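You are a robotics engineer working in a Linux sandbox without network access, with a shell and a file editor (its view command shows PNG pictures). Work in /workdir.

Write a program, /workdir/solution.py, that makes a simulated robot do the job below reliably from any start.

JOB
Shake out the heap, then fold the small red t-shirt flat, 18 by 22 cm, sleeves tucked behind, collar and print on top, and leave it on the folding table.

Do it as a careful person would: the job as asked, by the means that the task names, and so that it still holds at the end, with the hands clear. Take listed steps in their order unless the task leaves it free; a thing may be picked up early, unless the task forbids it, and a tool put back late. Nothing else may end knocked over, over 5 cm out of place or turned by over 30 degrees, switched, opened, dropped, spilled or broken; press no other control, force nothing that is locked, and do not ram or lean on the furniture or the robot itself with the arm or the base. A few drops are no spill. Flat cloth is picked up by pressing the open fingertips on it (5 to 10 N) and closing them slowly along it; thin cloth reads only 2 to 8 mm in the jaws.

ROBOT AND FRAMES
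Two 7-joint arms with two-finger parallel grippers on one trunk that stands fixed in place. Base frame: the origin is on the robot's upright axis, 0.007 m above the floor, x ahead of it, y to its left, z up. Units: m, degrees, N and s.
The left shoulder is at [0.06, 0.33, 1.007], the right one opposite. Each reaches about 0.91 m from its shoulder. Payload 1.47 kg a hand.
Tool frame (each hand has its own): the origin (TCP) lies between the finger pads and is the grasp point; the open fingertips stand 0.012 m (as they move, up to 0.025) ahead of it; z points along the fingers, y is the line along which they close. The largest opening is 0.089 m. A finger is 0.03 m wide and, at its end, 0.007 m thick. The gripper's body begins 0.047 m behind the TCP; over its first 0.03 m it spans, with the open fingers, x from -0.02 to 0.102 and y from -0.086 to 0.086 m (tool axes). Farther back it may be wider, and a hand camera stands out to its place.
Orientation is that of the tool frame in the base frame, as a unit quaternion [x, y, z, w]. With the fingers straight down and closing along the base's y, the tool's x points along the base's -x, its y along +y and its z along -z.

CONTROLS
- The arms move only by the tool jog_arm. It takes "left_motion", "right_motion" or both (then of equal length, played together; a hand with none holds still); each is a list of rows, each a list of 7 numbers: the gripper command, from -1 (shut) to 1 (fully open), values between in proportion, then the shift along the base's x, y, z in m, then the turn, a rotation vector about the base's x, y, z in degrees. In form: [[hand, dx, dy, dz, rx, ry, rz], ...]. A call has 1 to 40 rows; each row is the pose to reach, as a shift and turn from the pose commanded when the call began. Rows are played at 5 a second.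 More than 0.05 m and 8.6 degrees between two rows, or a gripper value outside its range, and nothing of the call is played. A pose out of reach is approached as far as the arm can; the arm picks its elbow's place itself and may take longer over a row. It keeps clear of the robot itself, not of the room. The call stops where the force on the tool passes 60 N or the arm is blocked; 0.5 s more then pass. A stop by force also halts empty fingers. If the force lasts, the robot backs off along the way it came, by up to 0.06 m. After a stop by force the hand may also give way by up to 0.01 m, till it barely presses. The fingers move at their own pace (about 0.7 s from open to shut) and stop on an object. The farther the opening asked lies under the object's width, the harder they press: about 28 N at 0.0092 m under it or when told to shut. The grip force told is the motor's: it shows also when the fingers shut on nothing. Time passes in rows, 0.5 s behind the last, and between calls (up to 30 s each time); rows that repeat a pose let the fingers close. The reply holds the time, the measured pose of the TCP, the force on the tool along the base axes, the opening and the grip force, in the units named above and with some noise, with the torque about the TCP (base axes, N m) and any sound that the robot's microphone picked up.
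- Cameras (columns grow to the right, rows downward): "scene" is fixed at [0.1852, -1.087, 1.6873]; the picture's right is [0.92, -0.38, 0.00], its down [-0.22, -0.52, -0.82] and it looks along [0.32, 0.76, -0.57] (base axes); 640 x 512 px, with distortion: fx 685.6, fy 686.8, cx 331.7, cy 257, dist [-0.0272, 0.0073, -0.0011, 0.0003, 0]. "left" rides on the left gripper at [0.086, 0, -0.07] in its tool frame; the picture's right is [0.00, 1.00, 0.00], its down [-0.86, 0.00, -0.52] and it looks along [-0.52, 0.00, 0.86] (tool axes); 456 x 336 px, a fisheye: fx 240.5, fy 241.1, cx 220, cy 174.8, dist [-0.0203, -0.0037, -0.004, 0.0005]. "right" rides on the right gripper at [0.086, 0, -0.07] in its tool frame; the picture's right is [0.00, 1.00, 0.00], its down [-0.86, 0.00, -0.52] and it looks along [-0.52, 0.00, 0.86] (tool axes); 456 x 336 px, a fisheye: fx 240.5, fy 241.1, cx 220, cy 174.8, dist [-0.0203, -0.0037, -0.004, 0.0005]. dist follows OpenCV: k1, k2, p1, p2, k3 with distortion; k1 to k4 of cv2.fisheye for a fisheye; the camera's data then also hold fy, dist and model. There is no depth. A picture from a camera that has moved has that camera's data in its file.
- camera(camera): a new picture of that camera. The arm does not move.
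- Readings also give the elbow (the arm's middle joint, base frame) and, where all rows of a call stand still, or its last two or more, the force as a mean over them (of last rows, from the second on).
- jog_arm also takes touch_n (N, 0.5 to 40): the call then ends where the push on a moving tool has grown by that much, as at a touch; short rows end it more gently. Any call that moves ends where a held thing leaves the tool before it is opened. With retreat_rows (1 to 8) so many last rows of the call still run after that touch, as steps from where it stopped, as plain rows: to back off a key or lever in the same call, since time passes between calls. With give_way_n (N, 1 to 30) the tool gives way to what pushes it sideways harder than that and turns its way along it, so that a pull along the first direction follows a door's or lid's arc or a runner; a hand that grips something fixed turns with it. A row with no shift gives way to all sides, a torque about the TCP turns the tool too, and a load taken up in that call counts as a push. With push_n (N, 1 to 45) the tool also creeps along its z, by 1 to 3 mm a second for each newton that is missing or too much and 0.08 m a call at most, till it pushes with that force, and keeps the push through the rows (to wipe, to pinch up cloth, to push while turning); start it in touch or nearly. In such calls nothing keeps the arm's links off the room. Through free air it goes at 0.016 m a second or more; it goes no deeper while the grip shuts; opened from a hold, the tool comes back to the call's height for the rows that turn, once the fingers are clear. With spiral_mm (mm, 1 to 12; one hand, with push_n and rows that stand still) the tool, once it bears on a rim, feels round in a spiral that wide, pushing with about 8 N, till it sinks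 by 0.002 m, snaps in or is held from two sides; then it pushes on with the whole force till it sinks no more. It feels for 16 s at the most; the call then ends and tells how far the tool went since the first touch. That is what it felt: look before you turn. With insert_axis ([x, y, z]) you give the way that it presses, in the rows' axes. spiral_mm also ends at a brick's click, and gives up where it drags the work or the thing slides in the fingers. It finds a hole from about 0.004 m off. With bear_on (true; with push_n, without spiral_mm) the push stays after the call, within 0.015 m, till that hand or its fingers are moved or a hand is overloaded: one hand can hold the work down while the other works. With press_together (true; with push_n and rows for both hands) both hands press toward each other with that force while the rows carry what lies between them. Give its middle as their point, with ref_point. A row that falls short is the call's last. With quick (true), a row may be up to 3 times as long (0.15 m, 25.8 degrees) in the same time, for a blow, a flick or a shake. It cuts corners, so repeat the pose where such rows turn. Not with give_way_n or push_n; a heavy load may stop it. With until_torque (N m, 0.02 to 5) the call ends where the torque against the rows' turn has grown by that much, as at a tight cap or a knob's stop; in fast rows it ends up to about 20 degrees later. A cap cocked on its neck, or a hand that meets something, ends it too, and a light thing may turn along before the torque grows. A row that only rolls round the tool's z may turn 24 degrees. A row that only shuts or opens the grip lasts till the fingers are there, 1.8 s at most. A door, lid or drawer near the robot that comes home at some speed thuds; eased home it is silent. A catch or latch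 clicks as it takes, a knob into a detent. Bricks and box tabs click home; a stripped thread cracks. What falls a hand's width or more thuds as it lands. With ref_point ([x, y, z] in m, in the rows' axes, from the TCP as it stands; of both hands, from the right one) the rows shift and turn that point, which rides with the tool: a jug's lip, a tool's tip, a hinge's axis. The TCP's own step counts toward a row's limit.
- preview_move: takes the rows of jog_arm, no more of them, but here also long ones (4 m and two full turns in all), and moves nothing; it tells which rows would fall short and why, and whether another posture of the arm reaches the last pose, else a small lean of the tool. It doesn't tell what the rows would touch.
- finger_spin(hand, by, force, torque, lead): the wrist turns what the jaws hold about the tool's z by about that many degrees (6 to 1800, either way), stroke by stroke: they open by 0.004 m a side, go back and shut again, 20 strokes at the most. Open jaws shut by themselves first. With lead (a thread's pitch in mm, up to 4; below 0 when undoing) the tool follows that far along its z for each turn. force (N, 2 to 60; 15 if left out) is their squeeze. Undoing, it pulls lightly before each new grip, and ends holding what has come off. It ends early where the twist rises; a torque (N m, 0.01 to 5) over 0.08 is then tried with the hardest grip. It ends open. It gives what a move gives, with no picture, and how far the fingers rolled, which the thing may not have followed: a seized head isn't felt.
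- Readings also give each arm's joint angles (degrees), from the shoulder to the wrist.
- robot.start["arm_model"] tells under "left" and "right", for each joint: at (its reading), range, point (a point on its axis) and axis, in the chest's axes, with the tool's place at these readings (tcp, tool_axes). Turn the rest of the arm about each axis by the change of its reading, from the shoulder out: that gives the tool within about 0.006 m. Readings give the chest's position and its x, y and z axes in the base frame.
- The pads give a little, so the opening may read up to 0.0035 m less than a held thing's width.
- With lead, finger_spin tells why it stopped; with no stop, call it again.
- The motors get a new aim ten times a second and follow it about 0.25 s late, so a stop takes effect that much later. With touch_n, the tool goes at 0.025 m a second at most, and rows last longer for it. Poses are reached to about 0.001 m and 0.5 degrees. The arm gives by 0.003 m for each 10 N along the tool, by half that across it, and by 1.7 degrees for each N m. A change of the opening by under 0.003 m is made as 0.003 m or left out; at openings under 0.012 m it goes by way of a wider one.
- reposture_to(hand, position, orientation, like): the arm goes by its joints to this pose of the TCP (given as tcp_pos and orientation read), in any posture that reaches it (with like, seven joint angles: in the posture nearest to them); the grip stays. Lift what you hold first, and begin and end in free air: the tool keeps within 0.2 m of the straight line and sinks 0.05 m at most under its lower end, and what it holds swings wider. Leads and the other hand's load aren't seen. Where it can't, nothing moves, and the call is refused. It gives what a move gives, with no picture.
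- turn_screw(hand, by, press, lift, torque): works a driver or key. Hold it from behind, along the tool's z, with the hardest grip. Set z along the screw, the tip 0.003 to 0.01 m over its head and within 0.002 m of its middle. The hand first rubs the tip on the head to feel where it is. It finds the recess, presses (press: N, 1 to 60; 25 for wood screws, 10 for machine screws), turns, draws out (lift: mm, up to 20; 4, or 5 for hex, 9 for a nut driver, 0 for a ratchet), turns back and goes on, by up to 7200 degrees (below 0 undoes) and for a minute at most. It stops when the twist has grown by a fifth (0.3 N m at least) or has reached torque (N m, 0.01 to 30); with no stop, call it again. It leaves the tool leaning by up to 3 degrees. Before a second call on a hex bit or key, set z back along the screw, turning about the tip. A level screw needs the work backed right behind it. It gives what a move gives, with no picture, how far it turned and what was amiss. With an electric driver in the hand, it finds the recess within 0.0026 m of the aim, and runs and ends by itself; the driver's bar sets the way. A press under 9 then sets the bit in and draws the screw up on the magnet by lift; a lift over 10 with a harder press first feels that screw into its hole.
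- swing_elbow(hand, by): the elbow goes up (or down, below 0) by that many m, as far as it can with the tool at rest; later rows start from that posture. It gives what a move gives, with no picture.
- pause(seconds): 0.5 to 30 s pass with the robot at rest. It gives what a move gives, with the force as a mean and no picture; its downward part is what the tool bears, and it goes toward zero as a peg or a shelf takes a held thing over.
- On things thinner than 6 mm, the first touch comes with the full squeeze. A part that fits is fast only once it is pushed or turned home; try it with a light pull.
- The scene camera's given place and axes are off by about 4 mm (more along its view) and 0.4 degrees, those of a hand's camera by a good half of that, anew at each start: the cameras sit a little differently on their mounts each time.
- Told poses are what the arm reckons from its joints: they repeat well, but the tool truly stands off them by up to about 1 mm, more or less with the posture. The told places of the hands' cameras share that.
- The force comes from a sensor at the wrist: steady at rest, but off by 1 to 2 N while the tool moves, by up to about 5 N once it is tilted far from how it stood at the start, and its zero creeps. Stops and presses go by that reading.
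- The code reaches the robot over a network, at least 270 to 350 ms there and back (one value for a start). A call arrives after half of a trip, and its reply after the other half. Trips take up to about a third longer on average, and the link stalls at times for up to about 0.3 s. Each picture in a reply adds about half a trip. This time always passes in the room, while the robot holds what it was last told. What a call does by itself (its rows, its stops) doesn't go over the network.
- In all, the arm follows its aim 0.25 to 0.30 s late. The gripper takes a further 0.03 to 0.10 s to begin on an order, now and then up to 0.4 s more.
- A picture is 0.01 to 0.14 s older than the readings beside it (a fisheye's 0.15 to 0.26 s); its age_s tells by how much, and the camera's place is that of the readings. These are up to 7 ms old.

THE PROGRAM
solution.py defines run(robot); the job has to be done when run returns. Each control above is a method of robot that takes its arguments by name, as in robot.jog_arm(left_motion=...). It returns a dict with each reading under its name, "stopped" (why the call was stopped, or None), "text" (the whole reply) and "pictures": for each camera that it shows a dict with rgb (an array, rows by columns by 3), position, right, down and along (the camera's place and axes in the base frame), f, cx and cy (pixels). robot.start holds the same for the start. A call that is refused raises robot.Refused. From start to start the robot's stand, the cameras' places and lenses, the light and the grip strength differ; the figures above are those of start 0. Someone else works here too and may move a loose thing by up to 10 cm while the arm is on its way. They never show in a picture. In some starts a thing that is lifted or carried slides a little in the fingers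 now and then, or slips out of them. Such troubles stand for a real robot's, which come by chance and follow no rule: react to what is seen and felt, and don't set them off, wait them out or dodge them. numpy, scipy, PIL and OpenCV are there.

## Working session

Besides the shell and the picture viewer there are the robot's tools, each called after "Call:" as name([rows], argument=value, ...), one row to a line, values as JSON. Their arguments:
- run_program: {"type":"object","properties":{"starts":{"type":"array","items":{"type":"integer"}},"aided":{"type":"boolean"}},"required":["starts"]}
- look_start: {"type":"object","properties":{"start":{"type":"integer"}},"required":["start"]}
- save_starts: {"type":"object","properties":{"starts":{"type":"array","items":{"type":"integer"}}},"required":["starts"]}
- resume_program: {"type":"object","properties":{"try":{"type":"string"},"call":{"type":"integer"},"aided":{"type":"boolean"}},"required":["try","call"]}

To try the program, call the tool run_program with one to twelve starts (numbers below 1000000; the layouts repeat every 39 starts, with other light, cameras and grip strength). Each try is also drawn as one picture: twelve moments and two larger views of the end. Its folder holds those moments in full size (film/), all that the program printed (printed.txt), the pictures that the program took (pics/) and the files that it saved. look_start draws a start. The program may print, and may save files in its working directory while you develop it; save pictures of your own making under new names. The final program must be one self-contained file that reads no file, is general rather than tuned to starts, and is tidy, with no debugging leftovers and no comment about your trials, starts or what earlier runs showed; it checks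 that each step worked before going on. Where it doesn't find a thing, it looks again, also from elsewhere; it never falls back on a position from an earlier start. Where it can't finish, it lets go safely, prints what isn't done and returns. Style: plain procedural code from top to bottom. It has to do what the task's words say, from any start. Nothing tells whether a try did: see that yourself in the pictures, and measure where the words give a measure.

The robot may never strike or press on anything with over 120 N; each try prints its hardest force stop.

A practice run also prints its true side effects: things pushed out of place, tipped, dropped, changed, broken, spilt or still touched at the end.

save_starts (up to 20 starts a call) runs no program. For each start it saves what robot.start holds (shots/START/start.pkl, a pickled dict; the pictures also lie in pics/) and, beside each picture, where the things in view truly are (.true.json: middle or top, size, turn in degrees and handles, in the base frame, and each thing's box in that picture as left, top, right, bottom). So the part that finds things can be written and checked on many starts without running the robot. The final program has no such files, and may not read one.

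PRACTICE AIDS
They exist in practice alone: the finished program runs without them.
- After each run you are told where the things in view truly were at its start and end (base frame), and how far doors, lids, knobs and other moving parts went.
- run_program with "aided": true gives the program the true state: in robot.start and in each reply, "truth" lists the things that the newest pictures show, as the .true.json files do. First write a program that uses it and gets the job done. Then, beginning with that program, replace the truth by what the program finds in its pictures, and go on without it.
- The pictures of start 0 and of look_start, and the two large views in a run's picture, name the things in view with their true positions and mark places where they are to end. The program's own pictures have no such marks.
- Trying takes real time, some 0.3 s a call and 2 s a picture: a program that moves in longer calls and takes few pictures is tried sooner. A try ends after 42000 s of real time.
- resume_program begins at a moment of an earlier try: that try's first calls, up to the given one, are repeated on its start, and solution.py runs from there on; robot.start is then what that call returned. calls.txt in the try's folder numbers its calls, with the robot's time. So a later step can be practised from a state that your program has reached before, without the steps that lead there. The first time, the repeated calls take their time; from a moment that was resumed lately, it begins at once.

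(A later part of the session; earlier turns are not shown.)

```bash
cd /workdir/dev && cat parts/40_shaking.py
```

```text
# ---------------------------------------------------------------- shaking out

HEM_CORNERS = np.multiply(HALF_CUT["hem"], [[1, 1], [1, -1]])
SLEEVE_TIPS = np.multiply(HALF_CUT["sleeve"], [[1, 1], [1, -1]])


def shake_rows(hands, begin, stroke):
    middle = np.mean([begin[hand]["point"] for hand in hands], axis=0)
    steps = [{hand: (middle + 0.96 * (begin[hand]["point"] - middle) - drop * UP, None, None) for hand in hands}
             for drop in (stroke, 0, stroke, 0, 0)]
    return plan(together(*steps), begin, **FASTEST)


def shake(hands):
    """Jerk the hanging shirt up and down."""
    rows = first(shake_rows(hands, posture(), stroke) for stroke in (0.13, 0.08, 0.04, 0.0))
    perform(rows, "shake the shirt", quick=True)
    check_hold(hands)


def trail_rows(hand, begin):
    """Rows that hang the shirt from one hand, and rows that then draw it along the table toward the far arm."""
    held, side = begin[hand]["point"], SIDE[rig["far"]]
    lift = at(held[:2] - 0.03 * heading(outward(hand, held)), max(held[2], 0.15))
    for half, z, toward, x in itertools.product((0.23, 0.15), (0.54, 0.45), (side, -side), (-0.07, -0.1)):
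        ys = np.array([0.03 - half, 0.11 - half, half]) * toward - 0.05
        poses = [(point, relaxed(hand, point), None) for point in np.column_stack([[x] * 3, ys, [z, z - 0.09, 0.045]])]
        up = plan({hand: [(lift, None, None, 2), poses[0]]}, begin, **BRISK)
        out = up and plan({hand: poses[1:]}, up[-1], **BRISK)
        if out and shake_rows([hand], up[-1], 0.08):
            return up, out
    return None, None


def shake_by_one_hand(hand):
    up, out = trail_rows(hand, posture())
    perform(up, "lift the shirt", quick=True)
    shake([hand])
    perform(out, "draw the shirt out", quick=True)
    let_go([hand])


def span_of(state):
    """The line from the right hand to the left: its middle, the way it faces and its length."""
    left, right = state["left"]["point"][:2], state["right"]["point"][:2]
    return (left + right) / 2, wrap(bearing(left - right) - 90), np.linalg.norm(left - right)


def yaw_of(tool):
    """The side that the camera would be on if the fingers were swung straight down."""
    return np.degrees(np.arctan2(tool[1, 0] + tool[0, 1], tool[0, 0] - tool[1, 1]))


def both_hands(begin, middle, facing, gap, z):
    """Waypoints at the ends of a level line; the hands turn along with it as far as is easy."""
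    step = {}
    for hand in HANDS:
        point = at(middle + SIDE[hand] * gap / 2 * heading(facing + 90), z)
        yaw = yaw_of(begin[hand]["tool"]) + facing - span_of(begin)[1]
        yaw = outward(hand, point) + np.clip(wrap(yaw - outward(hand, point)), -75, 75)
        step[hand] = point, relaxed(hand, point, yaw), None
    return step


def stretch_rows(begin, gap):
    middle, facing, _ = span_of(begin)
    return plan(together(both_hands(begin, middle, facing, gap, begin["left"]["point"][2])), begin, step=0.01)


def hoist_rows(begin):
    """Rows that lift two pinches and turn the shirt to hang along the table's front, with room to stretch it."""
    middle, facing, gap = span_of(begin)
    for lead, goal in itertools.product((0.0, 0.2), ((-0.11, -0.06), (-0.14, -0.02), (-0.13, -0.1), (-0.2, -0.06))):
        steps = [both_hands(begin, middle + max(share, lead) * (goal - middle), (1 - share) * facing, gap,
                            0.13 + 0.3 * share ** 0.6) for share in np.linspace(0, 1, 3 + int(abs(facing) / 25))]
        rows = plan(together(*steps), begin, **BRISK)
        if rows and stretch_rows(rows[-1], 0.52):
            return rows
    return None


def stretch():
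    """Draw the hands apart until the cloth between them is just taut."""
    perform(first(stretch_rows(posture(), gap) for gap in (0.52, 0.48, 0.42)), "stretch the shirt", touch_n=3)
    check_hold(HANDS)


def fling_rows(begin, end, facing, travel, depth):
    """Rows to the start of a swing, and the swing that throws the shirt out and lays it down."""
    gap, way = span_of(begin)[2] - 0.008, heading(facing)
    ahead = np.array([1, 1, 1, 1, 1, 1, 0.95, 0.7, 0.35, 0]) * travel - [0.22, 0.22, 0.12, 0, 0, 0, 0, 0, 0, 0]
    heights = 0.04 + np.array([0.39, 0.41, 0.38, 0.32, 0.43, 0.36, 0.22, 0.11, 0.06, 0]) * min(1, depth / 0.38)
    steps = [both_hands(begin, end + x * way, facing, gap, z) for x, z in zip(ahead, heights)]
    ready = plan(together(both_hands(begin, end + (travel - 0.09) * way, facing, gap, heights[0])), begin, **BRISK)
    swing = ready and plan(together(*steps), ready[-1], **FASTEST)
    return (ready, swing) if swing and len(swing) == len(steps) else None


def awkwardness(places):
    """How far these places lie beyond where the hands can pinch: over the table's end or by the towel warmer."""
    beyond = np.maximum(-0.31 - places[:, 1], places[:, 1] - np.interp(places[:, 0], [-0.1, 0], [0.2, 0.12]))
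    return 40 * (beyond.clip(0) ** 2).sum()


def lay_sites(gap, depth, x, grips):
    """Where the hands may end, which way they throw and how far they travel back, best first.

    The shirt should land where its next corners are easy to pinch."""
    final, sites = grips is not None and throws_needed(grips) < 0.9, []
    wanted = [(0.25, 0.2), (0.25, -0.2)] if grips is None else hung(grips, CUT if final else HEM_CORNERS)
    for facing, middle in itertools.product((0,) if final else (0, 15, -15), np.arange(-0.22, 0.08, 0.01)):
        half = gap / 2 * heading(facing + 90)
        end = np.array([x + abs(half[0]), middle])
        places = end + spun(wanted, facing)
        cost = awkwardness(np.vstack([places, end + half, end - half])) * (3 if final else 1) + 0.004 * abs(facing)
        if not final:
            cost += 0.3 * min(crowding(*places), crowding(*places[::-1]), 1.5) ** 2
        for travel in np.arange(0, 0.25, 0.03):
            if all(np.linalg.norm(at(end + travel * heading(facing) + SIDE[hand] * half, min(depth + 0.09, 0.47))
                                  - shoulder(hand)) < 0.89 for hand in HANDS):
                sites.append((cost - travel, end, facing, travel))
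    return [site[1:] for site in sorted(sites, key=lambda site: site[0])]


def hung(grips, points):
    """Points of the cut when the shirt hangs from two grips: how far below them and to the left of their middle."""
    along = unit(grips[0] - grips[1])
    below = across(along) * np.sign(([0.22, 0.0] - grips[0]) @ across(along) + 1e-9)
    return (points - (grips[0] + grips[1]) / 2) @ np.column_stack([below, along])


def slide_rows(shift):
    ways = {hand: [(tcp_of(hand) + shift, None, None, 2)] for hand in HANDS}
    return plan(ways, step=0.03, margin=0.004)


def release_safely():
    """Let go of the thrown shirt. If little of it is seen on the table, draw it further on first, lest it slide off."""
    landed = np.zeros_like(ON_TABLE)
    for camera in ("scene", *HANDS):
        landed |= shirt_cells(photograph(camera)) & ON_TABLE
        if area_of(landed & (MAP[..., 0] > 0.03)) > 0.012:
            return let_go(HANDS, (-0.015, 0.0))
    log("short landing", area_of(landed))
    inward = np.arange(-0.06 - span_of(posture())[0][0], 0.02, -0.02)
    if len(inward):
        perform(first(slide_rows([shift, 0, 0.01]) for shift in inward), "get the shirt onto the table")
    let_go(HANDS)


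def shake_by_both_hands(grips):
    """Lift, stretch and shake the pinched shirt and throw it out flat; `grips` are the held points of the cut."""
    perform(hoist_rows(posture()), "lift the shirt", quick=True)
    check_hold(HANDS)
    stretch()
    shake(HANDS)
    stretch()
    gap = span_of(posture())[2]
    if grips is not None and abs(np.linalg.norm(grips[0] - grips[1]) - gap) < 0.06:
        below = hung(grips, CUT)[:, 0]
        depth, x = max(below.max(), 0.27), np.interp(-below.min(), [0.05, 0.15], [-0.15, -0.11])
    else:
        grips, depth, x = None, np.interp(gap, [0.36, 0.46], [0.35, 0.29]), -0.115
    ready, swing = first(fling_rows(posture(), *site, depth) for site in lay_sites(gap, depth, x, grips)) or (None, None)
    perform(ready, "carry the shirt", quick=True)
    perform(swing, "lay the shirt out", quick=True)
    log("laid", gap, span_of(swing[3])[0] - span_of(swing[-1])[0], span_of(swing[-1])[:2])
    smoothing = slide_rows([-0.02, 0, 0])
    if smoothing and grips is not None:
        perform(smoothing, "draw the shirt smooth")
    release_safely()


def put_down(shaking):
    """After a setback: open the hands. A shirt that is being shaken is drawn out along the table first."""
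    keeper = first(hand for hand in (rig["near"], rig["far"]) if holds(hand) and shaking)
    others = [hand for hand in HANDS if hand != keeper and rig["grip"][hand] < 0.9]
    if others:
        let_go(others)
    if keeper:
        rows = first(route({OTHER[keeper]: pose}) for pose in parking_poses(OTHER[keeper]))
        if rows:
            play(rows, quick=True)
        up, out = trail_rows(keeper, posture())
        low = at(np.clip(tcp_of(keeper)[:2], (-0.08, -0.2), (0.1, 0.05)), 0.06)
        rows = up + out if up else plan({keeper: [(low, relaxed(keeper, low), None)]}, margin=0.0)
        if rows:
            play(rows, quick=True)
        let_go([keeper])


def crowding(left, right):
    """0 where both hands can pinch at these points with ease, up to 1 where they hardly can, more where not."""
    shares = np.linspace(0, 1, 12)[:, None]
    arms = [point + shares * (shoulder(hand)[:2] - point) for hand, point in zip(HANDS, (left, right))]
    reach = max(np.linalg.norm(arm[0] - arm[-1]) for arm in arms)
    apart = np.linalg.norm(arms[0][:, None] - arms[1], axis=2)
    passing = min(apart[-1].min(), apart[:, -1].min())
    warmer = np.linalg.norm(np.maximum([0.05, 0.21] - np.vstack(arms), 0), axis=1).min()
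    crossed = abs(wrap(bearing(left - right) - 90 + rig["yaw"]))
    return max(0, (reach - 0.82) / 0.05, (0.15 - apart.min()) / 0.16, (0.21 - passing) / 0.09, (0.12 - warmer) / 0.05,
               (crossed - 70) / 50)


def throws_needed(grips):
    """About how many throws have to follow one by these grips, until the shirt lies flat on its face."""
    distances = np.linalg.norm(HEM_CORNERS[:, None] - grips, axis=2).min(1)
    face_down = across(grips[1] - grips[0]) @ ([0.22, 0.0] - grips[0]) > 0
    if distances.max() < 0.08:
        return 4 * distances.max() + (0 if face_down else 1.5)
    flap, held = -hung(grips, CUT)[:, 0].min(), distances < 0.07
    hidden = ~held & (hung(grips, HEM_CORNERS)[:, 0] < flap + 0.03)
    needed = 1 if held[HANDS.index(rig["far"])] else 1.7 if held.any() else 2.3
    return needed * (0.5 if face_down and held.any() and flap < 0.04 else 1) + hidden.sum() + 4 * flap


def corner_spots(view, lie):
    """Places to pinch at the corners of the lying shirt, with the point of the cut there and a measure of doubt."""
    spots = []
    for corner, inward, bend in corners_of(view["shirt"]):
        grip = on_cut(lie, corner)
        near = np.linalg.norm(lie["rim"] - corner, axis=1) < 0.05
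        doubt = 0.6 * (1 - lie["match"][near].mean()) + 5 * min(SPREAD[0].query(grip)[0], 0.1) if lie["sure"] else 0
        depth = 0.008 if lie["sure"] and doubt < 0.2 else 0.018
        point = np.maximum(corner + depth * inward, SAFELY_ON)
        if view["shirt"][cell_of(point)]:
            spots.append({"point": point, "closing": bearing(inward), "leeway": 90, "opening": 0.04,
                          "grip": on_cut(lie, point) * [1, -1 if lie["face_up"] else 1],
                          "doubt": doubt + max(0, 1 - bend / 70)})
    return spots


def making_way(begin, spot):
    """Rows that carry the near hand's pinch round to where it lets the far hand reach its spot."""
    near, far = rig["near"], rig["far"]
    held = begin[near]["point"][:2]
    start = bearing(held - spot["point"])
    radius = np.clip(0.85 * np.linalg.norm(held - spot["point"]), 0.22, 0.3)
    for angle in sorted(SIDE[near] * np.array([-20, 10, 40, 70, 95]), key=lambda angle: abs(angle - start)):
        arc = [at(spot["point"] + radius * heading(angle), 0.11) for angle in np.linspace(start, angle, 4)[1:]]
        if arc[-1][1] > RIGHT - 0.08 and crowding(**{near: arc[-1][:2], far: spot["point"]}) < 0.6:
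            rows = plan({near: [(at(held - 0.01 * heading(outward(near, held)), 0.07), None, None)]
                         + [(point, relaxed(near, point), None) for point in arc]}, begin, step=0.06, swing=20)
            if rows and approach({far: spot}, hoist_rows, rows[-1], tries=4):
                return rows
    return None


def pinch_pair(view, pair):
    """Pinch two corners, at once or one after the other; False, with nothing moved, if neither can be done."""
    near, far = rig["near"], rig["far"]
    way = crowding(pair["left"]["point"], pair["right"]["point"]) < 1 and approach(pair, hoist_rows)
    if way:
        pinch(view, pair, way)
        return True
    way = approach({near: pair[near]}, lambda state: making_way(state, pair[far]), tries=2)
    if way:
        pinch(view, {near: pair[near]}, way)
        perform(making_way(posture(), pair[far]), "make way for the other hand", quick=True)
        pinch(view, {far: pair[far]}, approach({far: pair[far]}, hoist_rows))
    return bool(way)


def pair_cost(left, right, sure):
    """The lower, the sooner a throw by these two spots leads to the shirt lying flat."""
    cost = left["doubt"] + right["doubt"] + 0.3 * min(1, crowding(left["point"], right["point"]))
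    if not sure:
        return cost - 4 * np.linalg.norm(left["point"] - right["point"])
    grips = np.array([left["grip"], right["grip"]])
    needed, repeats = throws_needed(grips), sum(np.abs(grips - earlier).max() < 0.06 for earlier in rig["tried"])
    return cost + needed + repeats * (0.3 if needed < 1 else 1.2)


def shake_out(view, lie, by_both):
    """One round of shaking, by the most promising corners that the hands can take."""
    near, spots, middle = rig["near"], corner_spots(view, lie), MAP[view["shirt"]].mean(0)
    options = [(7 + spot["doubt"] - 5 * np.linalg.norm(spot["point"] - middle), [spot]) for spot in spots]
    if by_both:
        pairs = itertools.product(*[[spot for spot in spots if pinch_tools(hand, spot)] for hand in HANDS])
        options += [(pair_cost(left, right, lie["sure"]), [left, right]) for left, right in pairs
                    if np.linalg.norm(left["point"] - right["point"]) > 0.19]
    options.sort(key=lambda option: option[0] + rig["luck"].random() * (0.15 + 0.5 * rig["setbacks"]))
    for cost, chosen in options:
        if len(chosen) == 2:
            closing = bearing(chosen[0]["point"] - chosen[1]["point"])
            grips = np.array([spot["grip"] for spot in chosen]) if lie["sure"] else None
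            log("pair", cost, chosen[0]["point"], chosen[1]["point"], grips)
            if pinch_pair(view, {hand: {**spot, "closing": closing} for hand, spot in zip(HANDS, chosen)}):
                rig["tried"] += [grips] if lie["sure"] else []
                return shake_by_both_hands(grips)
        else:
            way = approach({near: chosen[0]}, lambda state: trail_rows(near, state)[1], tries=4)
            if way:
                pinch(view, {near: chosen[0]}, way)
                return shake_by_one_hand(near)
    raise Hindered("found no corner of the shirt within reach")
```

```bash
cd /workdir/dev && cat parts/30_handling.py; cat xdev.py e15.py
```

```text
# ---------------------------------------------------------------- looking and pinching

SAFELY_ON = np.array([FRONT, RIGHT]) + 0.016


class Hindered(Exception):
    """A step could not be carried out; the shirt has to be looked at again."""


class Spoilt(Hindered):
    """The fold came out wrong; the shirt has to be shaken out again."""


def perform(rows, what, **options):
    if not rows:
        raise Hindered("found no safe way to " + what)
    if play(rows, **options)["stopped"] and "touch_n" not in options:
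        raise Hindered("was stopped trying to " + what)


def parking_poses(hand):
    toward = outward(hand, np.array([0.0, -0.1]))
    for aside, radius in itertools.product((30, 15, 0, -15), (0.32, 0.4)):
        point = at(shoulder(hand)[:2] + radius * heading(toward + SIDE[hand] * aside), 0.24)
        yield point, fingers_down(outward(hand, point)), WIDE


def lookout_poses(hand, nearest, y):
    """Poses from which the hand's camera sees the table from x = `nearest` on, past its own fingers."""
    for x, z in itertools.product(np.arange(0.0, -0.3, -0.04), (0.66, 0.62, 0.56)):
        tool = fingers_down(0, 39 - np.degrees(np.arctan2(x - nearest, z)))
        point = np.array([x, y, z]) - tool @ HAND_CAMERA
        if wrist_span(hand, point, tool) < WRIST_REACH - 0.005:
            yield point, tool, WIDE


def picture_by(camera):
    return rig["robot"].camera(camera=camera)["pictures"][camera]


def photograph(camera):
    return top_view(camera, picture_by(camera))


def view_from(nearest, y):
    """Park the far arm, raise the near one over the table and take its picture."""
    poses = {rig["far"]: list(parking_poses(rig["far"])), rig["near"]: list(lookout_poses(rig["near"], nearest, y))}
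    rows = first(route(dict(zip(poses, pair))) for pair in itertools.product(*[some[:6] for some in poses.values()]))
    if rows:
        perform(rows + rows[-1:], "look at the table", quick=True)
    for hand, options in poses.items():
        if rows and abs(rig["now"][hand + "_joint angles"][2]) < 35:
            continue
        single = None if rows else first(route({hand: pose}, detours=10) for pose in options)
        if single:
            perform(single + single[-1:], "look at the table", quick=True)
        elif not any(unwind(hand, point, tool) for point, tool, _ in options) and not rows and hand == rig["near"]:
            raise Hindered("found no safe way to look at the table")
    return photograph(rig["near"])


def look(y):
    """The table from above with the shirt marked; a second picture fills in what the first one misses."""
    view = view_from(FRONT - 0.03, np.clip(y + (0, 0, 0.15, -0.1)[rig["setbacks"] % 4], -0.17, 0.1))
    shirt = shirt_cells(view)
    cut = morph(shirt, cv2.MORPH_DILATE, 0.004) & ~view["seen"] & ~UNDER_WARMER
    if cut.sum() > 30:
        x, y = MAP[cut].mean(0)
        other = view_from(FRONT + (0.1 if x > 0.1 else -0.1), np.clip(y, -0.15, 0.12))
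        view["tone"] = np.where(view["seen"][..., None], view["tone"], other["tone"])
        view["seen"] |= other["seen"]
        shirt = shirt_cells(view)
    if area_of(shirt) < 0.008:
        raise Hindered("could not find the shirt on the table")
    return {**view, "shirt": shirt}


def turn_camera_out(hand):
    """Roll the wrist to the middle of its range, which brings the camera to the far side of the hand."""
    joints = posture()[hand]["joints"]
    halfway = turn(-0.45 * np.radians(joints[6]) * arm_pose(hand, joints)[3][6]) @ tool_of(hand)
    ways = ([((point + tcp_of(hand)) / 2 + 0.04 * UP, halfway, None), (point + 0.08 * UP, tool, None)]
            for point, tool, _ in parking_poses(hand))
    perform(first(plan({hand: way}, margin=0.03, **BRISK) for way in ways), "turn the hand", quick=True)


def feel_table(pictures):
    """Touch a bare place of the table with the near hand; gives the top's height in the base frame."""
    hand, cloth = rig["near"], np.any([cloth_cells(top_view(*picture)) for picture in pictures.items()], axis=0)
    places = sorted(itertools.product((0.0, 0.1), (-0.26, -0.15, 0.0)),
                    key=lambda place: (np.linalg.norm(MAP[cloth] - place, axis=1) < 0.15).sum())
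    rows = first(route({hand: (at(place, 0.06), fingers_down(outward(hand, np.array(place))), grip_for(0.03))})
                 for place in places)
    perform(rows, "reach the table", quick=True)
    rows = plan({hand: [(at(tcp_of(hand), -0.005), None, None)]}, step=0.004, margin=-1)
    if not rows or not play(rows, touch_n=4)["stopped"]:
        raise Hindered("did not feel the table where it was seen")
    height = rig["origin"][2] + tcp_of(hand)[2] - pinch_height(tool_of(hand)) + 0.0003 * force_of(hand)[2]
    log("felt", height - ORG[2], force_of(hand))
    let_go([hand])
    return height


def find_table():
    """Fix the table's frame: roughly from the first pictures, then its height by touch and its edges from above."""
    robot, pictures = rig["robot"], rig["start"]["pictures"]
    for _ in range(3):
        found = locate_table(list(pictures.values()), np.arange(0.76, 0.95, 0.01))
        if found:
            break
        back_and_up = [[WIDE, -0.02, 0, 0.04, 0, 0, 0]] * 2
        note(robot.jog_arm(left_motion=back_and_up, right_motion=back_and_up))
        pictures = {camera: picture_by(camera) for camera in pictures}
    else:
        raise Hindered("could not find the shirt and the table")
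    set_frame(*found)
    rig["near"], rig["far"] = sorted(HANDS, key=lambda hand: np.linalg.norm(shoulder(hand)[:2] - [0, -0.05]))
    for hand in (rig["far"], rig["near"]):
        turn_camera_out(hand)
    height = feel_table(pictures)
    set_frame(rig["yaw"], at(rig["origin"], height))
    above = view_from(FRONT - 0.06, -0.07)["picture"]
    found = locate_table([above], np.array([height]))
    if found and np.linalg.norm(found[1] - rig["origin"]) < 0.04:
        set_frame(*found)


def pinch_height(tool):
    """Height of the TCP at which the shut fingertips touch the table."""
    return -0.0245 * tool[2, 2] + 0.015 * abs(tool[2, 0])


def pinch_tools(hand, spot):
    """(cost, tool axes) of the ways to set both fingertips on the table at a spot, best first."""
    options, point = [], at(spot["point"], 0.04)
    for aside, tilt in itertools.product(range(0, 360, 15), (0, 15, 30, 42, 52, 60, -20, -35)):
        yaw, askew = spot["closing"] + 90 + aside, abs(wrap(2 * aside)) / 2
        twist = abs(wrap(yaw - outward(hand, spot["point"])))
        tool = fingers_down(yaw, tilt)
        if askew > spot["leeway"] or twist > 130 or not 0.17 < wrist_span(hand, point, tool) < WRIST_REACH - 0.01:
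            continue
        balls = gripper_balls(point, tool)
        forearm = balls[0] + np.outer([0.08, 0.16], [*-heading(outward(hand, balls[0])), 0.3, 0.1])
        if room_gap(np.vstack([balls, forearm])) > 0.02:
            options.append((20 * askew / spot["leeway"] + 0.7 * abs(tilt) + 0.003 * twist ** 2, tool))
    return sorted(options, key=lambda option: option[0])


def descent(spots, tools, begin, margin):
    return plan({hand: [(at(spot["point"], 0.085), tools[hand], grip_for(spot["opening"]), 2),
                        (at(spot["point"], pinch_height(tools[hand]) + 0.016), tools[hand], None, 2)]
                 for hand, spot in spots.items()}, begin, margin=margin, **BRISK)


def pinch_postures(hand, spot):
    """(cost, the arm's state, its spheres) of the ways in which an arm can stand at a spot."""
    options, point = [], at(spot["point"], 0.035)
    for cost, tool in pinch_tools(hand, spot):
        joints = plain_posture(hand, point, tool)
        if joints is not None and room_gap(arm_balls(hand, joints)) > 0.01:
            options.append((cost, {"point": point, "tool": tool, "joints": joints, "grip": SHUT},
                            arm_balls(hand, joints)))
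    return options


def approach(spots, goes_on, begin=None, tries=25):
    """Rows that bring each hand's camera over its spot, and the tool axes to pinch with.

    `goes_on` plans, from the arms' state at the pinch, what is to follow; that has to be possible too."""
    begin, failed = {**(begin or posture()), "spare": 1}, np.empty((0, len(spots), 3, 3))
    choices = itertools.product(*[pinch_postures(hand, spot) for hand, spot in spots.items()])
    for choice in sorted(choices, key=lambda choice: sum(option[0] for option in choice)):
        _, arms, balls = zip(*choice)
        tools = {hand: arm["tool"] for hand, arm in zip(spots, arms)}
        much_the_same = np.any(np.linalg.norm(failed - list(tools.values()), axis=(2, 3)).max(1) < 0.6)
        if much_the_same or len(balls) == 2 and arms_gap(*balls) < 0.018:
            continue
        rows = goes_on({**begin, **dict(zip(spots, arms))}) and first(
            route({hand: (at(spots[hand]["point"] - share * (tool @ HAND_CAMERA)[:2], 0.125), tool, WIDE)
                   for hand, tool in tools.items()}, begin, detours) for share, detours in ((0.8, 0), (0.0, 2)))
        down = rows and descent(spots, tools, rows[-1], 0.012)
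        if down and goes_on(down[-1]):
            return rows, tools
        failed = np.append(failed, [list(tools.values())], axis=0)
        if len(failed) >= tries:
            break
    return None


def holds(hand):
    return rig["grip"][hand] == SHUT and rig["now"][hand + "_gripper_width"] > 0.0008


def check_hold(hands):
    if not all(holds(hand) for hand in hands):
        raise Hindered("lost hold of the cloth")


def come_down(view, spots, way):
    """Check the spots from close above and lower the fingertips to them."""
    if not way:
        raise Hindered("found no safe way to reach the shirt")
    rows, tools = way
    perform(rows + 2 * rows[-1:], "reach the shirt", quick=True)
    tolerance = (0.3 if area_of(view["shirt"]) < 0.06 or holds(rig["near"]) else 0.15) + 0.08 * rig["setbacks"]
    for hand, spot in spots.items():
        shift, wrong = local_shift(view, photograph(hand), spot["point"])
        if wrong > tolerance:
            raise Hindered("found the shirt moved")
        log("shift", shift, wrong)
        spot["point"] = np.maximum(spot["point"] + shift, SAFELY_ON)
    perform(descent(spots, tools, posture(), 0.002), "come down on the shirt", quick=True)


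def pinch(view, spots, way):
    """Press the open fingertips on the spots and close them slowly along the cloth."""
    come_down(view, spots, way)
    closing = {hand: [(None, None, None, 5), (tcp_of(hand) + 0.001 * UP, None, SHUT, 5), (None, None, SHUT)]
               for hand in spots}
    perform(plan(closing, margin=-1), "pinch the cloth", push_n=8, insert_axis=[0, 0, -1])
    check_hold(spots)


def let_go(hands, away=(0.0, 0.0)):
    """Open the fingers a little and draw them up off the cloth."""
    def leaving(shift, homeward, rise):
        ways = {}
        for hand in hands:
            point, back = tcp_of(hand), -homeward * heading(outward(hand, tcp_of(hand)))
            ways[hand] = [(point + 0.001 * UP, None, max(rig["grip"][hand], grip_for(0.028)), 2),
                          (point + at(shift + 0.3 * back, 0.25 * rise), None, None),
                          (point + at(shift + back, rise), None, None)]
        return plan(ways, margin=0.0)
    options = [(away, 0, 0.12)] + [((0, 0), homeward, rise) for rise in (0.12, 0.05) for homeward in (0, 0.06, -0.05)]
    rows = first(leaving(*option) for option in options)
    if not rows:
        state = posture()
        rows = [{"moving": hands, **{hand: {**state[hand], "point": tcp_of(hand) + rise * UP, "grip": grip_for(0.03)}
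                                     for hand in hands}} for rise in (0, 0, 0.02, 0.04)]
    perform(rows, "let go")

# ================= development harness
import pickle, time, builtins
def print(*a,**k):
    with open('log.txt','a') as f: builtins.print(*a,**k,file=f)
def short(v):
    if isinstance(v,np.ndarray): return str(v.round(3).tolist()) if v.size<=4 else '.'
    if isinstance(v,(float,np.floating)): return f'{v:.3f}'
    if isinstance(v,dict): return '{'+' '.join(f'{k}:{short(x)}' for k,x in v.items())+'}'
    if isinstance(v,(list,tuple)): return '('+' '.join(map(short,v))+')' if len(v)<6 else '.'
    return str(v)[:40]
def log(*a): print('  ',*map(short,a))
def status(tag=''):
    r=rig['now']
    print(f"{r['t']:.0f}s/{time.time()-rig['w']:.0f}",tag,*[f"{h[0]}{short(tcp_of(h))}w{r[h+'_gripper_width']*1000:.1f}" for h in HANDS if rig['grip'][h]<0])
def traced(*names):
    for n in names:
        def w(*a,_f=globals()[n],_n=n,**k):
            try: return _f(*a,**k)
            finally: status(_n)
        globals()[n]=w
class Spy:
    def __init__(s,r): s.r=r; s.start=r.start; s.Refused=r.Refused
    def __getattr__(s,n): return getattr(s.r,n)
    def jog_arm(s,**k):
        t=rig['now']['t']; r=s.r.jog_arm(**k); keep=lambda d:{a:b for a,b in d.items() if a.startswith(('left_','right_')) or a in('t','stopped')}
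        with open('jogs.pk','ab') as f: pickle.dump((keep(rig['now']),k,keep(r)),f)
        if r['stopped'] and 'as was asked' not in r['stopped']: print('  STOPPED',r['stopped'])
        for l in r['text'].split('\n'):
            if l and not l.startswith(('t:','left_','right_','chest','left joints','right joints','stops so','hardest','stopped in')): print('  >',l)
        return r
    def reposture_to(s,**k):
        print('  reposture',k['hand'],rig['now'][k['hand']+'_joint angles'],np.round(k['like']),rig['now']['t']); r=s.r.reposture_to(**k); print('    ->',r[k['hand']+'_joint angles'],r['t'],r['stopped']); return r
    def camera(s,camera):
        r=s.r.camera(camera=camera); rig['n']+=1
        if 'axes' not in rig: return r
        t=[t for t in r.get('truth',[]) if 'shirt' in t['name']]
        rig['truth']={k:(to_table(v) if k in('centre','corners','own_corners','neck') else v) for k,v in t[0].items()} if t else None
        tag='scene' if camera=='scene' else 'top' if tcp_of(camera)[2]>0.35 else 'near'
        pickle.dump(dict(pic=r['pictures'][camera],R=rig['axes'],o=rig['origin'],truth=rig['truth'],tag=tag,memo=rig.get('memo'),start={k:rig['start'][k] for k in('arm_model','chest position','chest axes')},r={k:v for k,v in rig['now'].items() if k not in('pictures','text','arm_model')}),open(f"s{rig['n']:03d}_{tag}_{camera}.pkl",'wb'))
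        if tag=='top': print(f"== s{rig['n']:03d} {rig['now']['t']:.0f}s",rig['truth'] and rig['truth']['lies_open'],rig['truth'] and round(rig['truth'].get('top_z',0)-rig['origin'][2],3))
        return r
class Cap(Exception): pass
_step,_find,_run=next_step,find_table,run
def next_step(attempt):
    rig['memo']=dict(attempt)
    if rig['now']['t']>(CAP2 if attempt['lie'] else CAP1) or time.time()-rig['w']>WALL+(400 if attempt['lie'] else 0): look(-0.07); raise Cap()
    return _step(attempt)
def find_table():
    if FAKE:=hasattr(rig['robot'].r,'flat'):
        set_frame(YAW,ORG); rig["near"], rig["far"] = sorted(HANDS, key=lambda hand: np.linalg.norm(shoulder(hand)[:2] - [0, -0.05]))
        for h in(rig['far'],rig['near']): turn_camera_out(h)
        feel_table(rig['start']['pictures'])
    else: _find()
    log('frame',NO,rig['yaw']-YAW,(rig['origin']-ORG)@rig['axes'])
def run(robot):
    global YAW,ORG,NO
    NO=min(DEV,key=lambda i:np.linalg.norm(np.array(DEV[i][2])-robot.start.get('left_tcp_pos',0)))
    YAW,ORG,_=DEV[NO]; rig.update(n=0,w=time.time(),why=None); variant()
    try: _run(Spy(robot))
    except Cap: print('CAP')
    except Exception:
        import traceback; print(traceback.format_exc()[-900:])
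traced('pinch','stretch','let_go')
SLEEVE_SLACK,STRIP_SLACK=0.12,0.02
CAP1,CAP2,WALL=900,1000,4300
def variant(): pass
_flaw=flaw_of
def flaw_of(*a):
    photograph('scene'); f=_flaw(*a); print('done' if not f else 'Not',f); return f or 'again'
```

```bash
cd /workdir/dev && cut -c1-220 ../runs/022_start13/log.txt | head -60; grep -l leant ../runs/022*/log.txt; grep -h "frame\|felt" ../runs/022*/log.txt | cut -c1-200
```

```text
   felt 0.002 [0.007, 0.141, 0.6]
13s/10 let_go l[-0.0, -0.261, 0.145]w29.6
   frame 13 0.000 [0.0, 0.0, 0.0]
== s001 16s 0.2 0.084
   lie 0.151 False down -27.095 [-0.33, 0.272] 1.000 area 0.029
   shift [-0.002, -0.002] 0.014
30s/241 pinch l[-0.106, -0.04, 0.031]w6.5
40s/466 let_go l[-0.07, -0.28, 0.164]w27.9
== s003 42s 0.35 0.061
   lie 0.227 False down -22.895 [-0.363, -0.027] 1.005 area 0.051
   pair -1.492 [0.017, 0.085] [-0.06, -0.28] None
   shift [-0.002, 0.0] 0.021
   shift [0.002, -0.004] 0.025
59s/865 pinch l[0.016, 0.083, 0.029]w6.8 r[-0.056, -0.281, 0.033]w6.8
64s/1011 stretch l[-0.111, 0.151, 0.426]w3.7 r[-0.111, -0.27, 0.423]w4.4
68s/1126 stretch l[-0.111, 0.157, 0.425]w3.7 r[-0.111, -0.273, 0.424]w4.4
   laid 0.430 [0.09, 0.0] ([-0.115, -0.09] 0.000)
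   short landing 0.041
78s/1447 let_go l[-0.06, 0.12, 0.168]w27.5 r[-0.061, -0.307, 0.162]w28.6
== s009 81s 0.37 0.037
   lie 0.222 False down 36.238 [-0.162, -0.214] 1.002 area 0.051
   pair -1.628 [-0.074, 0.083] [-0.065, -0.324] None
   shift [-0.002, 0.002] 0.015
   shift [0.002, 0.002] 0.048
97s/1905 pinch l[-0.075, 0.083, 0.029]w6.1 r[-0.06, -0.319, 0.033]w7.1
101s/2066 stretch l[-0.112, 0.16, 0.424]w5.4 r[-0.112, -0.278, 0.424]w4.4
105s/2172 stretch l[-0.113, 0.163, 0.424]w6.1 r[-0.112, -0.28, 0.421]w4.4
   laid 0.443 [0.09, 0.0] ([-0.115, -0.08] 0.000)
   short landing 0.039
115s/2408 let_go l[-0.06, 0.137, 0.169]w27.5 r[-0.061, -0.301, 0.162]w28.6
== s015 117s 0.35 0.034
   lie 0.188 False down -67.748 [-0.201, 0.07] 1.004 area 0.047
   pair -1.547 [-0.07, 0.106] [-0.056, -0.296] None
   shift [-0.004, 0.0] 0.016
   shift [0.002, 0.0] 0.026
135s/2619 pinch l[-0.072, 0.104, 0.029]w6.8 r[-0.053, -0.294, 0.033]w7.1
139s/2691 stretch l[-0.112, 0.155, 0.424]w3.1 r[-0.112, -0.272, 0.423]w6.8
143s/2763 stretch l[-0.112, 0.156, 0.424]w3.1 r[-0.111, -0.27, 0.424]w6.8
   laid 0.425 [0.09, 0.0] ([-0.115, -0.09] 0.000)
   short landing 0.039
152s/2940 let_go l[-0.061, 0.118, 0.169]w27.5 r[-0.06, -0.303, 0.162]w27.5
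== s021 156s 0.3 0.037
   lie 0.229 False down -78.102 [-0.195, 0.095] 1.016 area 0.041
   pair -1.632 [-0.091, 0.103] [-0.068, -0.304] None
   shift [-0.004, 0.0] 0.049
   shift [0.002, 0.0] 0.027
172s/3111 pinch l[-0.094, 0.103, 0.031]w6.8 r[-0.063, -0.301, 0.034]w4.4
176s/3189 stretch l[-0.112, 0.161, 0.426]w3.7 r[-0.111, -0.28, 0.422]w4.1
180s/3254 stretch l[-0.111, 0.163, 0.426]w3.7 r[-0.111, -0.28, 0.424]w4.1
   laid 0.443 [0.09, 0.0] ([-0.115, -0.08] 0.000)
   short landing 0.044
190s/3399 let_go l[-0.061, 0.138, 0.169]w28.6 r[-0.061, -0.301, 0.164]w27.9
== s027 192s 0.31 0.038
   lie 0.200 False down 91.868 [0.075, -0.272] 0.995 area 0.042
   pair -1.631 [-0.067, 0.09] [-0.06, -0.318] None
   shift [-0.004, 0.0] 0.026
   shift [0.0, 0.0] 0.022
208s/3567 pinch l[-0.07, 0.088, 0.028]w6.8 r[-0.058, -0.315, 0.034]w7.1
214s/3640 stretch l[-0.111, 0.165, 0.425]w4.1 r[-0.111, -0.284, 0.422]w3.7
217s/3699 stretch l[-0.111, 0.168, 0.424]w4.1 r[-0.11, -0.284, 0.42]w3.7
   felt -0.000 [0.104, -0.299, 0.4]
   frame 0 0.000 [0.0, 0.0, 0.0]
   felt 0.001 [-0.294, -0.116, 0.7]
   frame 1 0.000 [0.0, 0.0, 0.0]
   felt 0.002 [0.007, 0.141, 0.6]
   frame 13 0.000 [0.0, 0.0, 0.0]
   felt 0.000 [-0.003, -0.1, 0.4]
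   frame 15 0.000 [0.0, 0.0, 0.0]
   felt 0.001 [-0.056, -0.217, 0.8]
   frame 2 0.000 [0.0, 0.0, 0.0]
   felt 0.001 [-0.205, 0.219, 0.5]
   frame 20 0.000 [0.0, 0.0, 0.0]
   felt 0.000 [-0.342, 0.113, 0.5]
   frame 3 0.000 [0.0, 0.0, 0.0]
   felt 0.001 [-0.506, 0.065, 0.3]
   frame 4 0.000 [0.0, 0.0, 0.0]
   felt -0.000 [0.248, 0.446, 1.0]
   frame 5 0.000 [0.0, 0.0, 0.0]
   felt 0.000 [0.066, -0.075, 0.7]
   frame 6 0.000 [0.0, 0.0, 0.0]
   felt 0.000 [0.015, 0.141, 0.0]
   frame 7 0.000 [0.0, 0.0, 0.0]
   felt 0.001 [-0.136, 0.286, 0.8]
   frame 9 0.000 [0.0, 0.0, 0.0]
```

```bash
cd /workdir/dev && cat tops.py && python3 tops.py 9 220 ../runs/022_start13 ../runs/022_start2 ../runs/022_start3 ../runs/022_start5 ../runs/022_start6 ../runs/022_start7
```

```text
"""tops.py cols width run... : top views of runs with the pinch places"""
from dv import *
def jogs(d):
    out=[]
    with open(d+'/jogs.pk','rb') as f:
        try:
            while 1: out.append(pickle.load(f))
        except EOFError: return out
if __name__=='__main__':
  ims=[];lab=[]
  for r in sys.argv[3:]:
    d=r if '/' in r else '../runs/'+r; J=jogs(d); fs=sorted(glob.glob(d+'/s*_top_*')); T=[pickle.load(open(f,'rb'))['r']['t'] for f in fs]+[1e9]
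    for k,f in enumerate(fs):
        if k and T[k]-T[k-1]<4.5: continue
        v=view_of(f); im=draw(v,None); nxt=[t for t in T if t>T[k]+4.5][0]
        for a,kw,b in J:
            if 'push_n' in kw and T[k]<b['t']<nxt:
                for h in HANDS:
                    if h+'_motion' in kw:
                        p=to_table(b[h+'_tcp_pos']); y=(rig['axes'].T@Rotation.from_quat(b[h+'_orientation']).as_matrix())[:,1]*0.02
                        cv2.line(im,px(p-y),px(p+y),(0,200,0),2); cv2.putText(im,f"{h[0]}{b[h+'_gripper_width']*1000:.1f}",px(p+[0.025,0.02,0]),0,0.45,(255,0,0),1)
        ims.append(crop(im)); lab.append(r.split('start')[-1]+f.split('/')[-1][:4]+f" {T[k]:.0f}s")
  tile(ims,int(sys.argv[1]),int(sys.argv[2]),labels=lab)
```

View /workdir/pics/a.png

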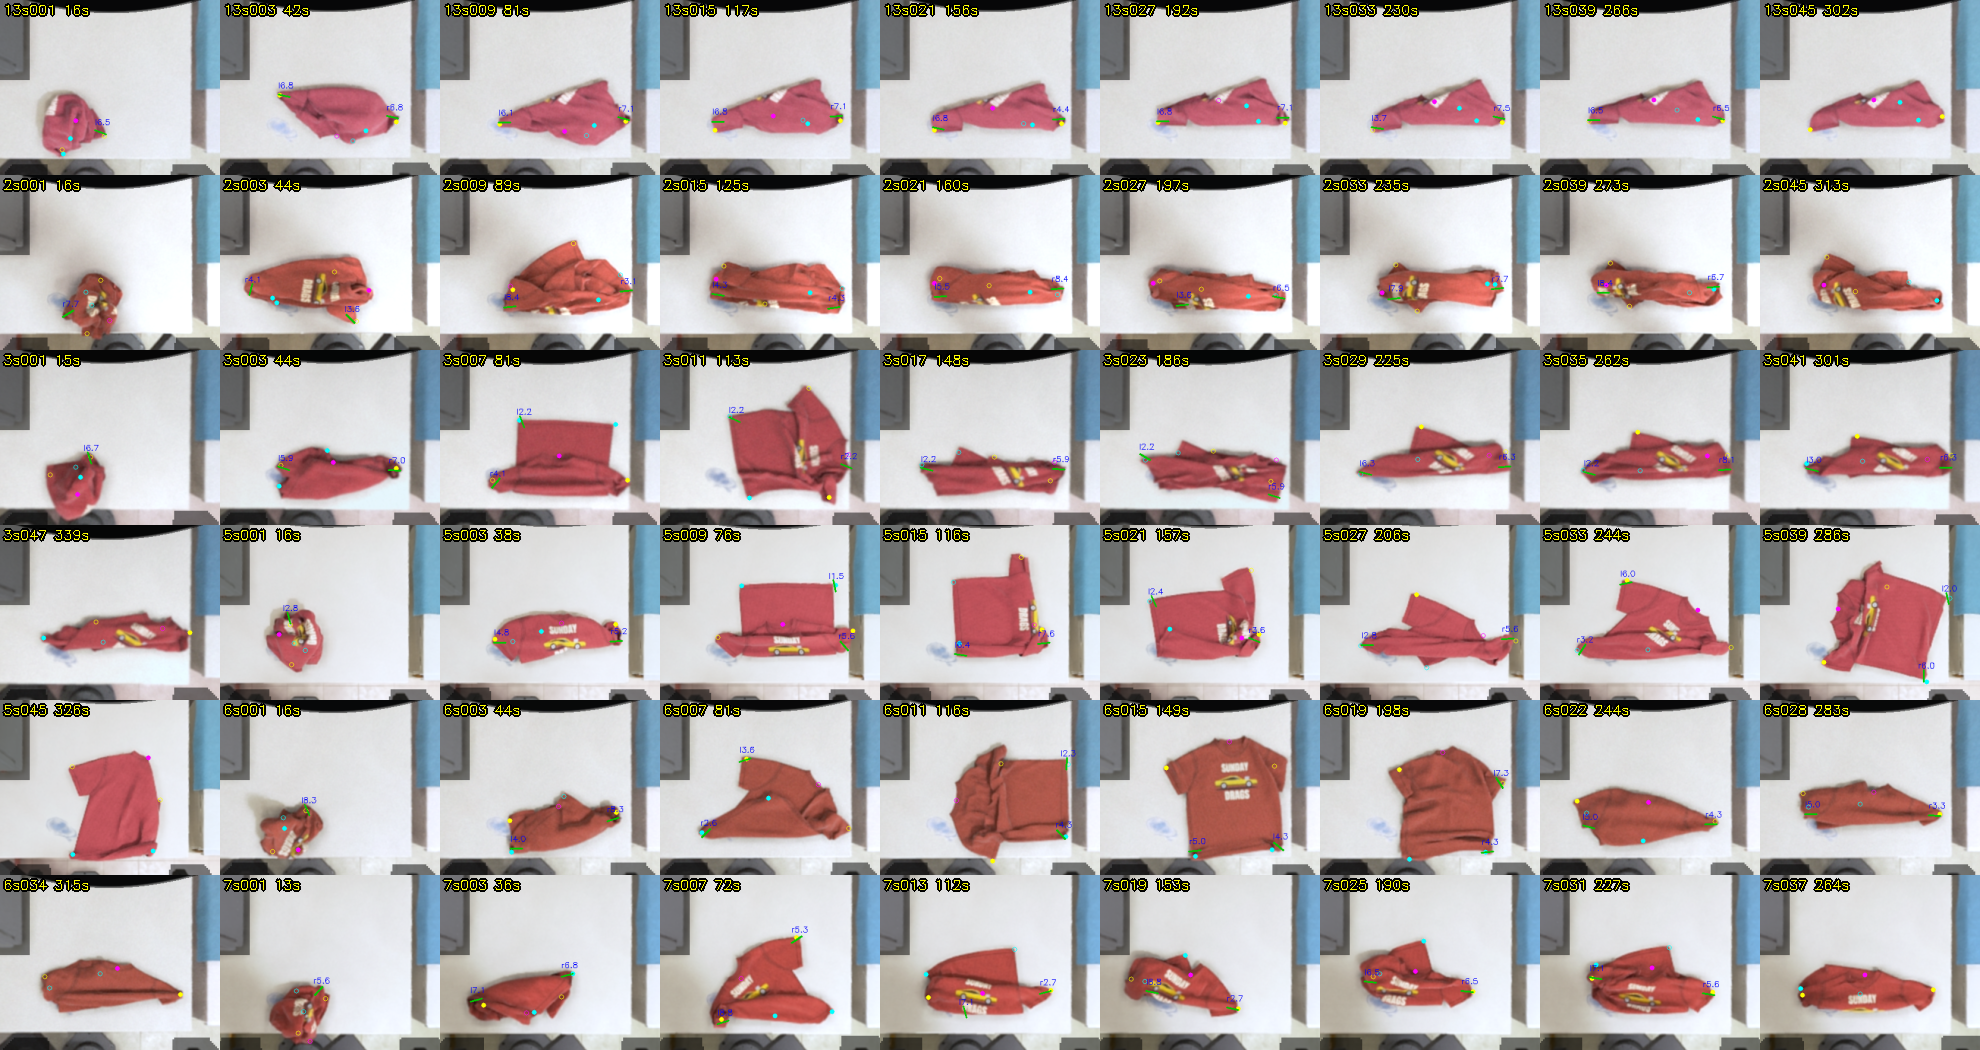

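```bash
cd /workdir/dev && python3 tops.py 9 220 ../runs/022_start0 ../runs/022_start1 ../runs/022_start4 ../runs/022_start9 ../runs/022_start15 ../runs/022_start20
```

```text
(no output)
```

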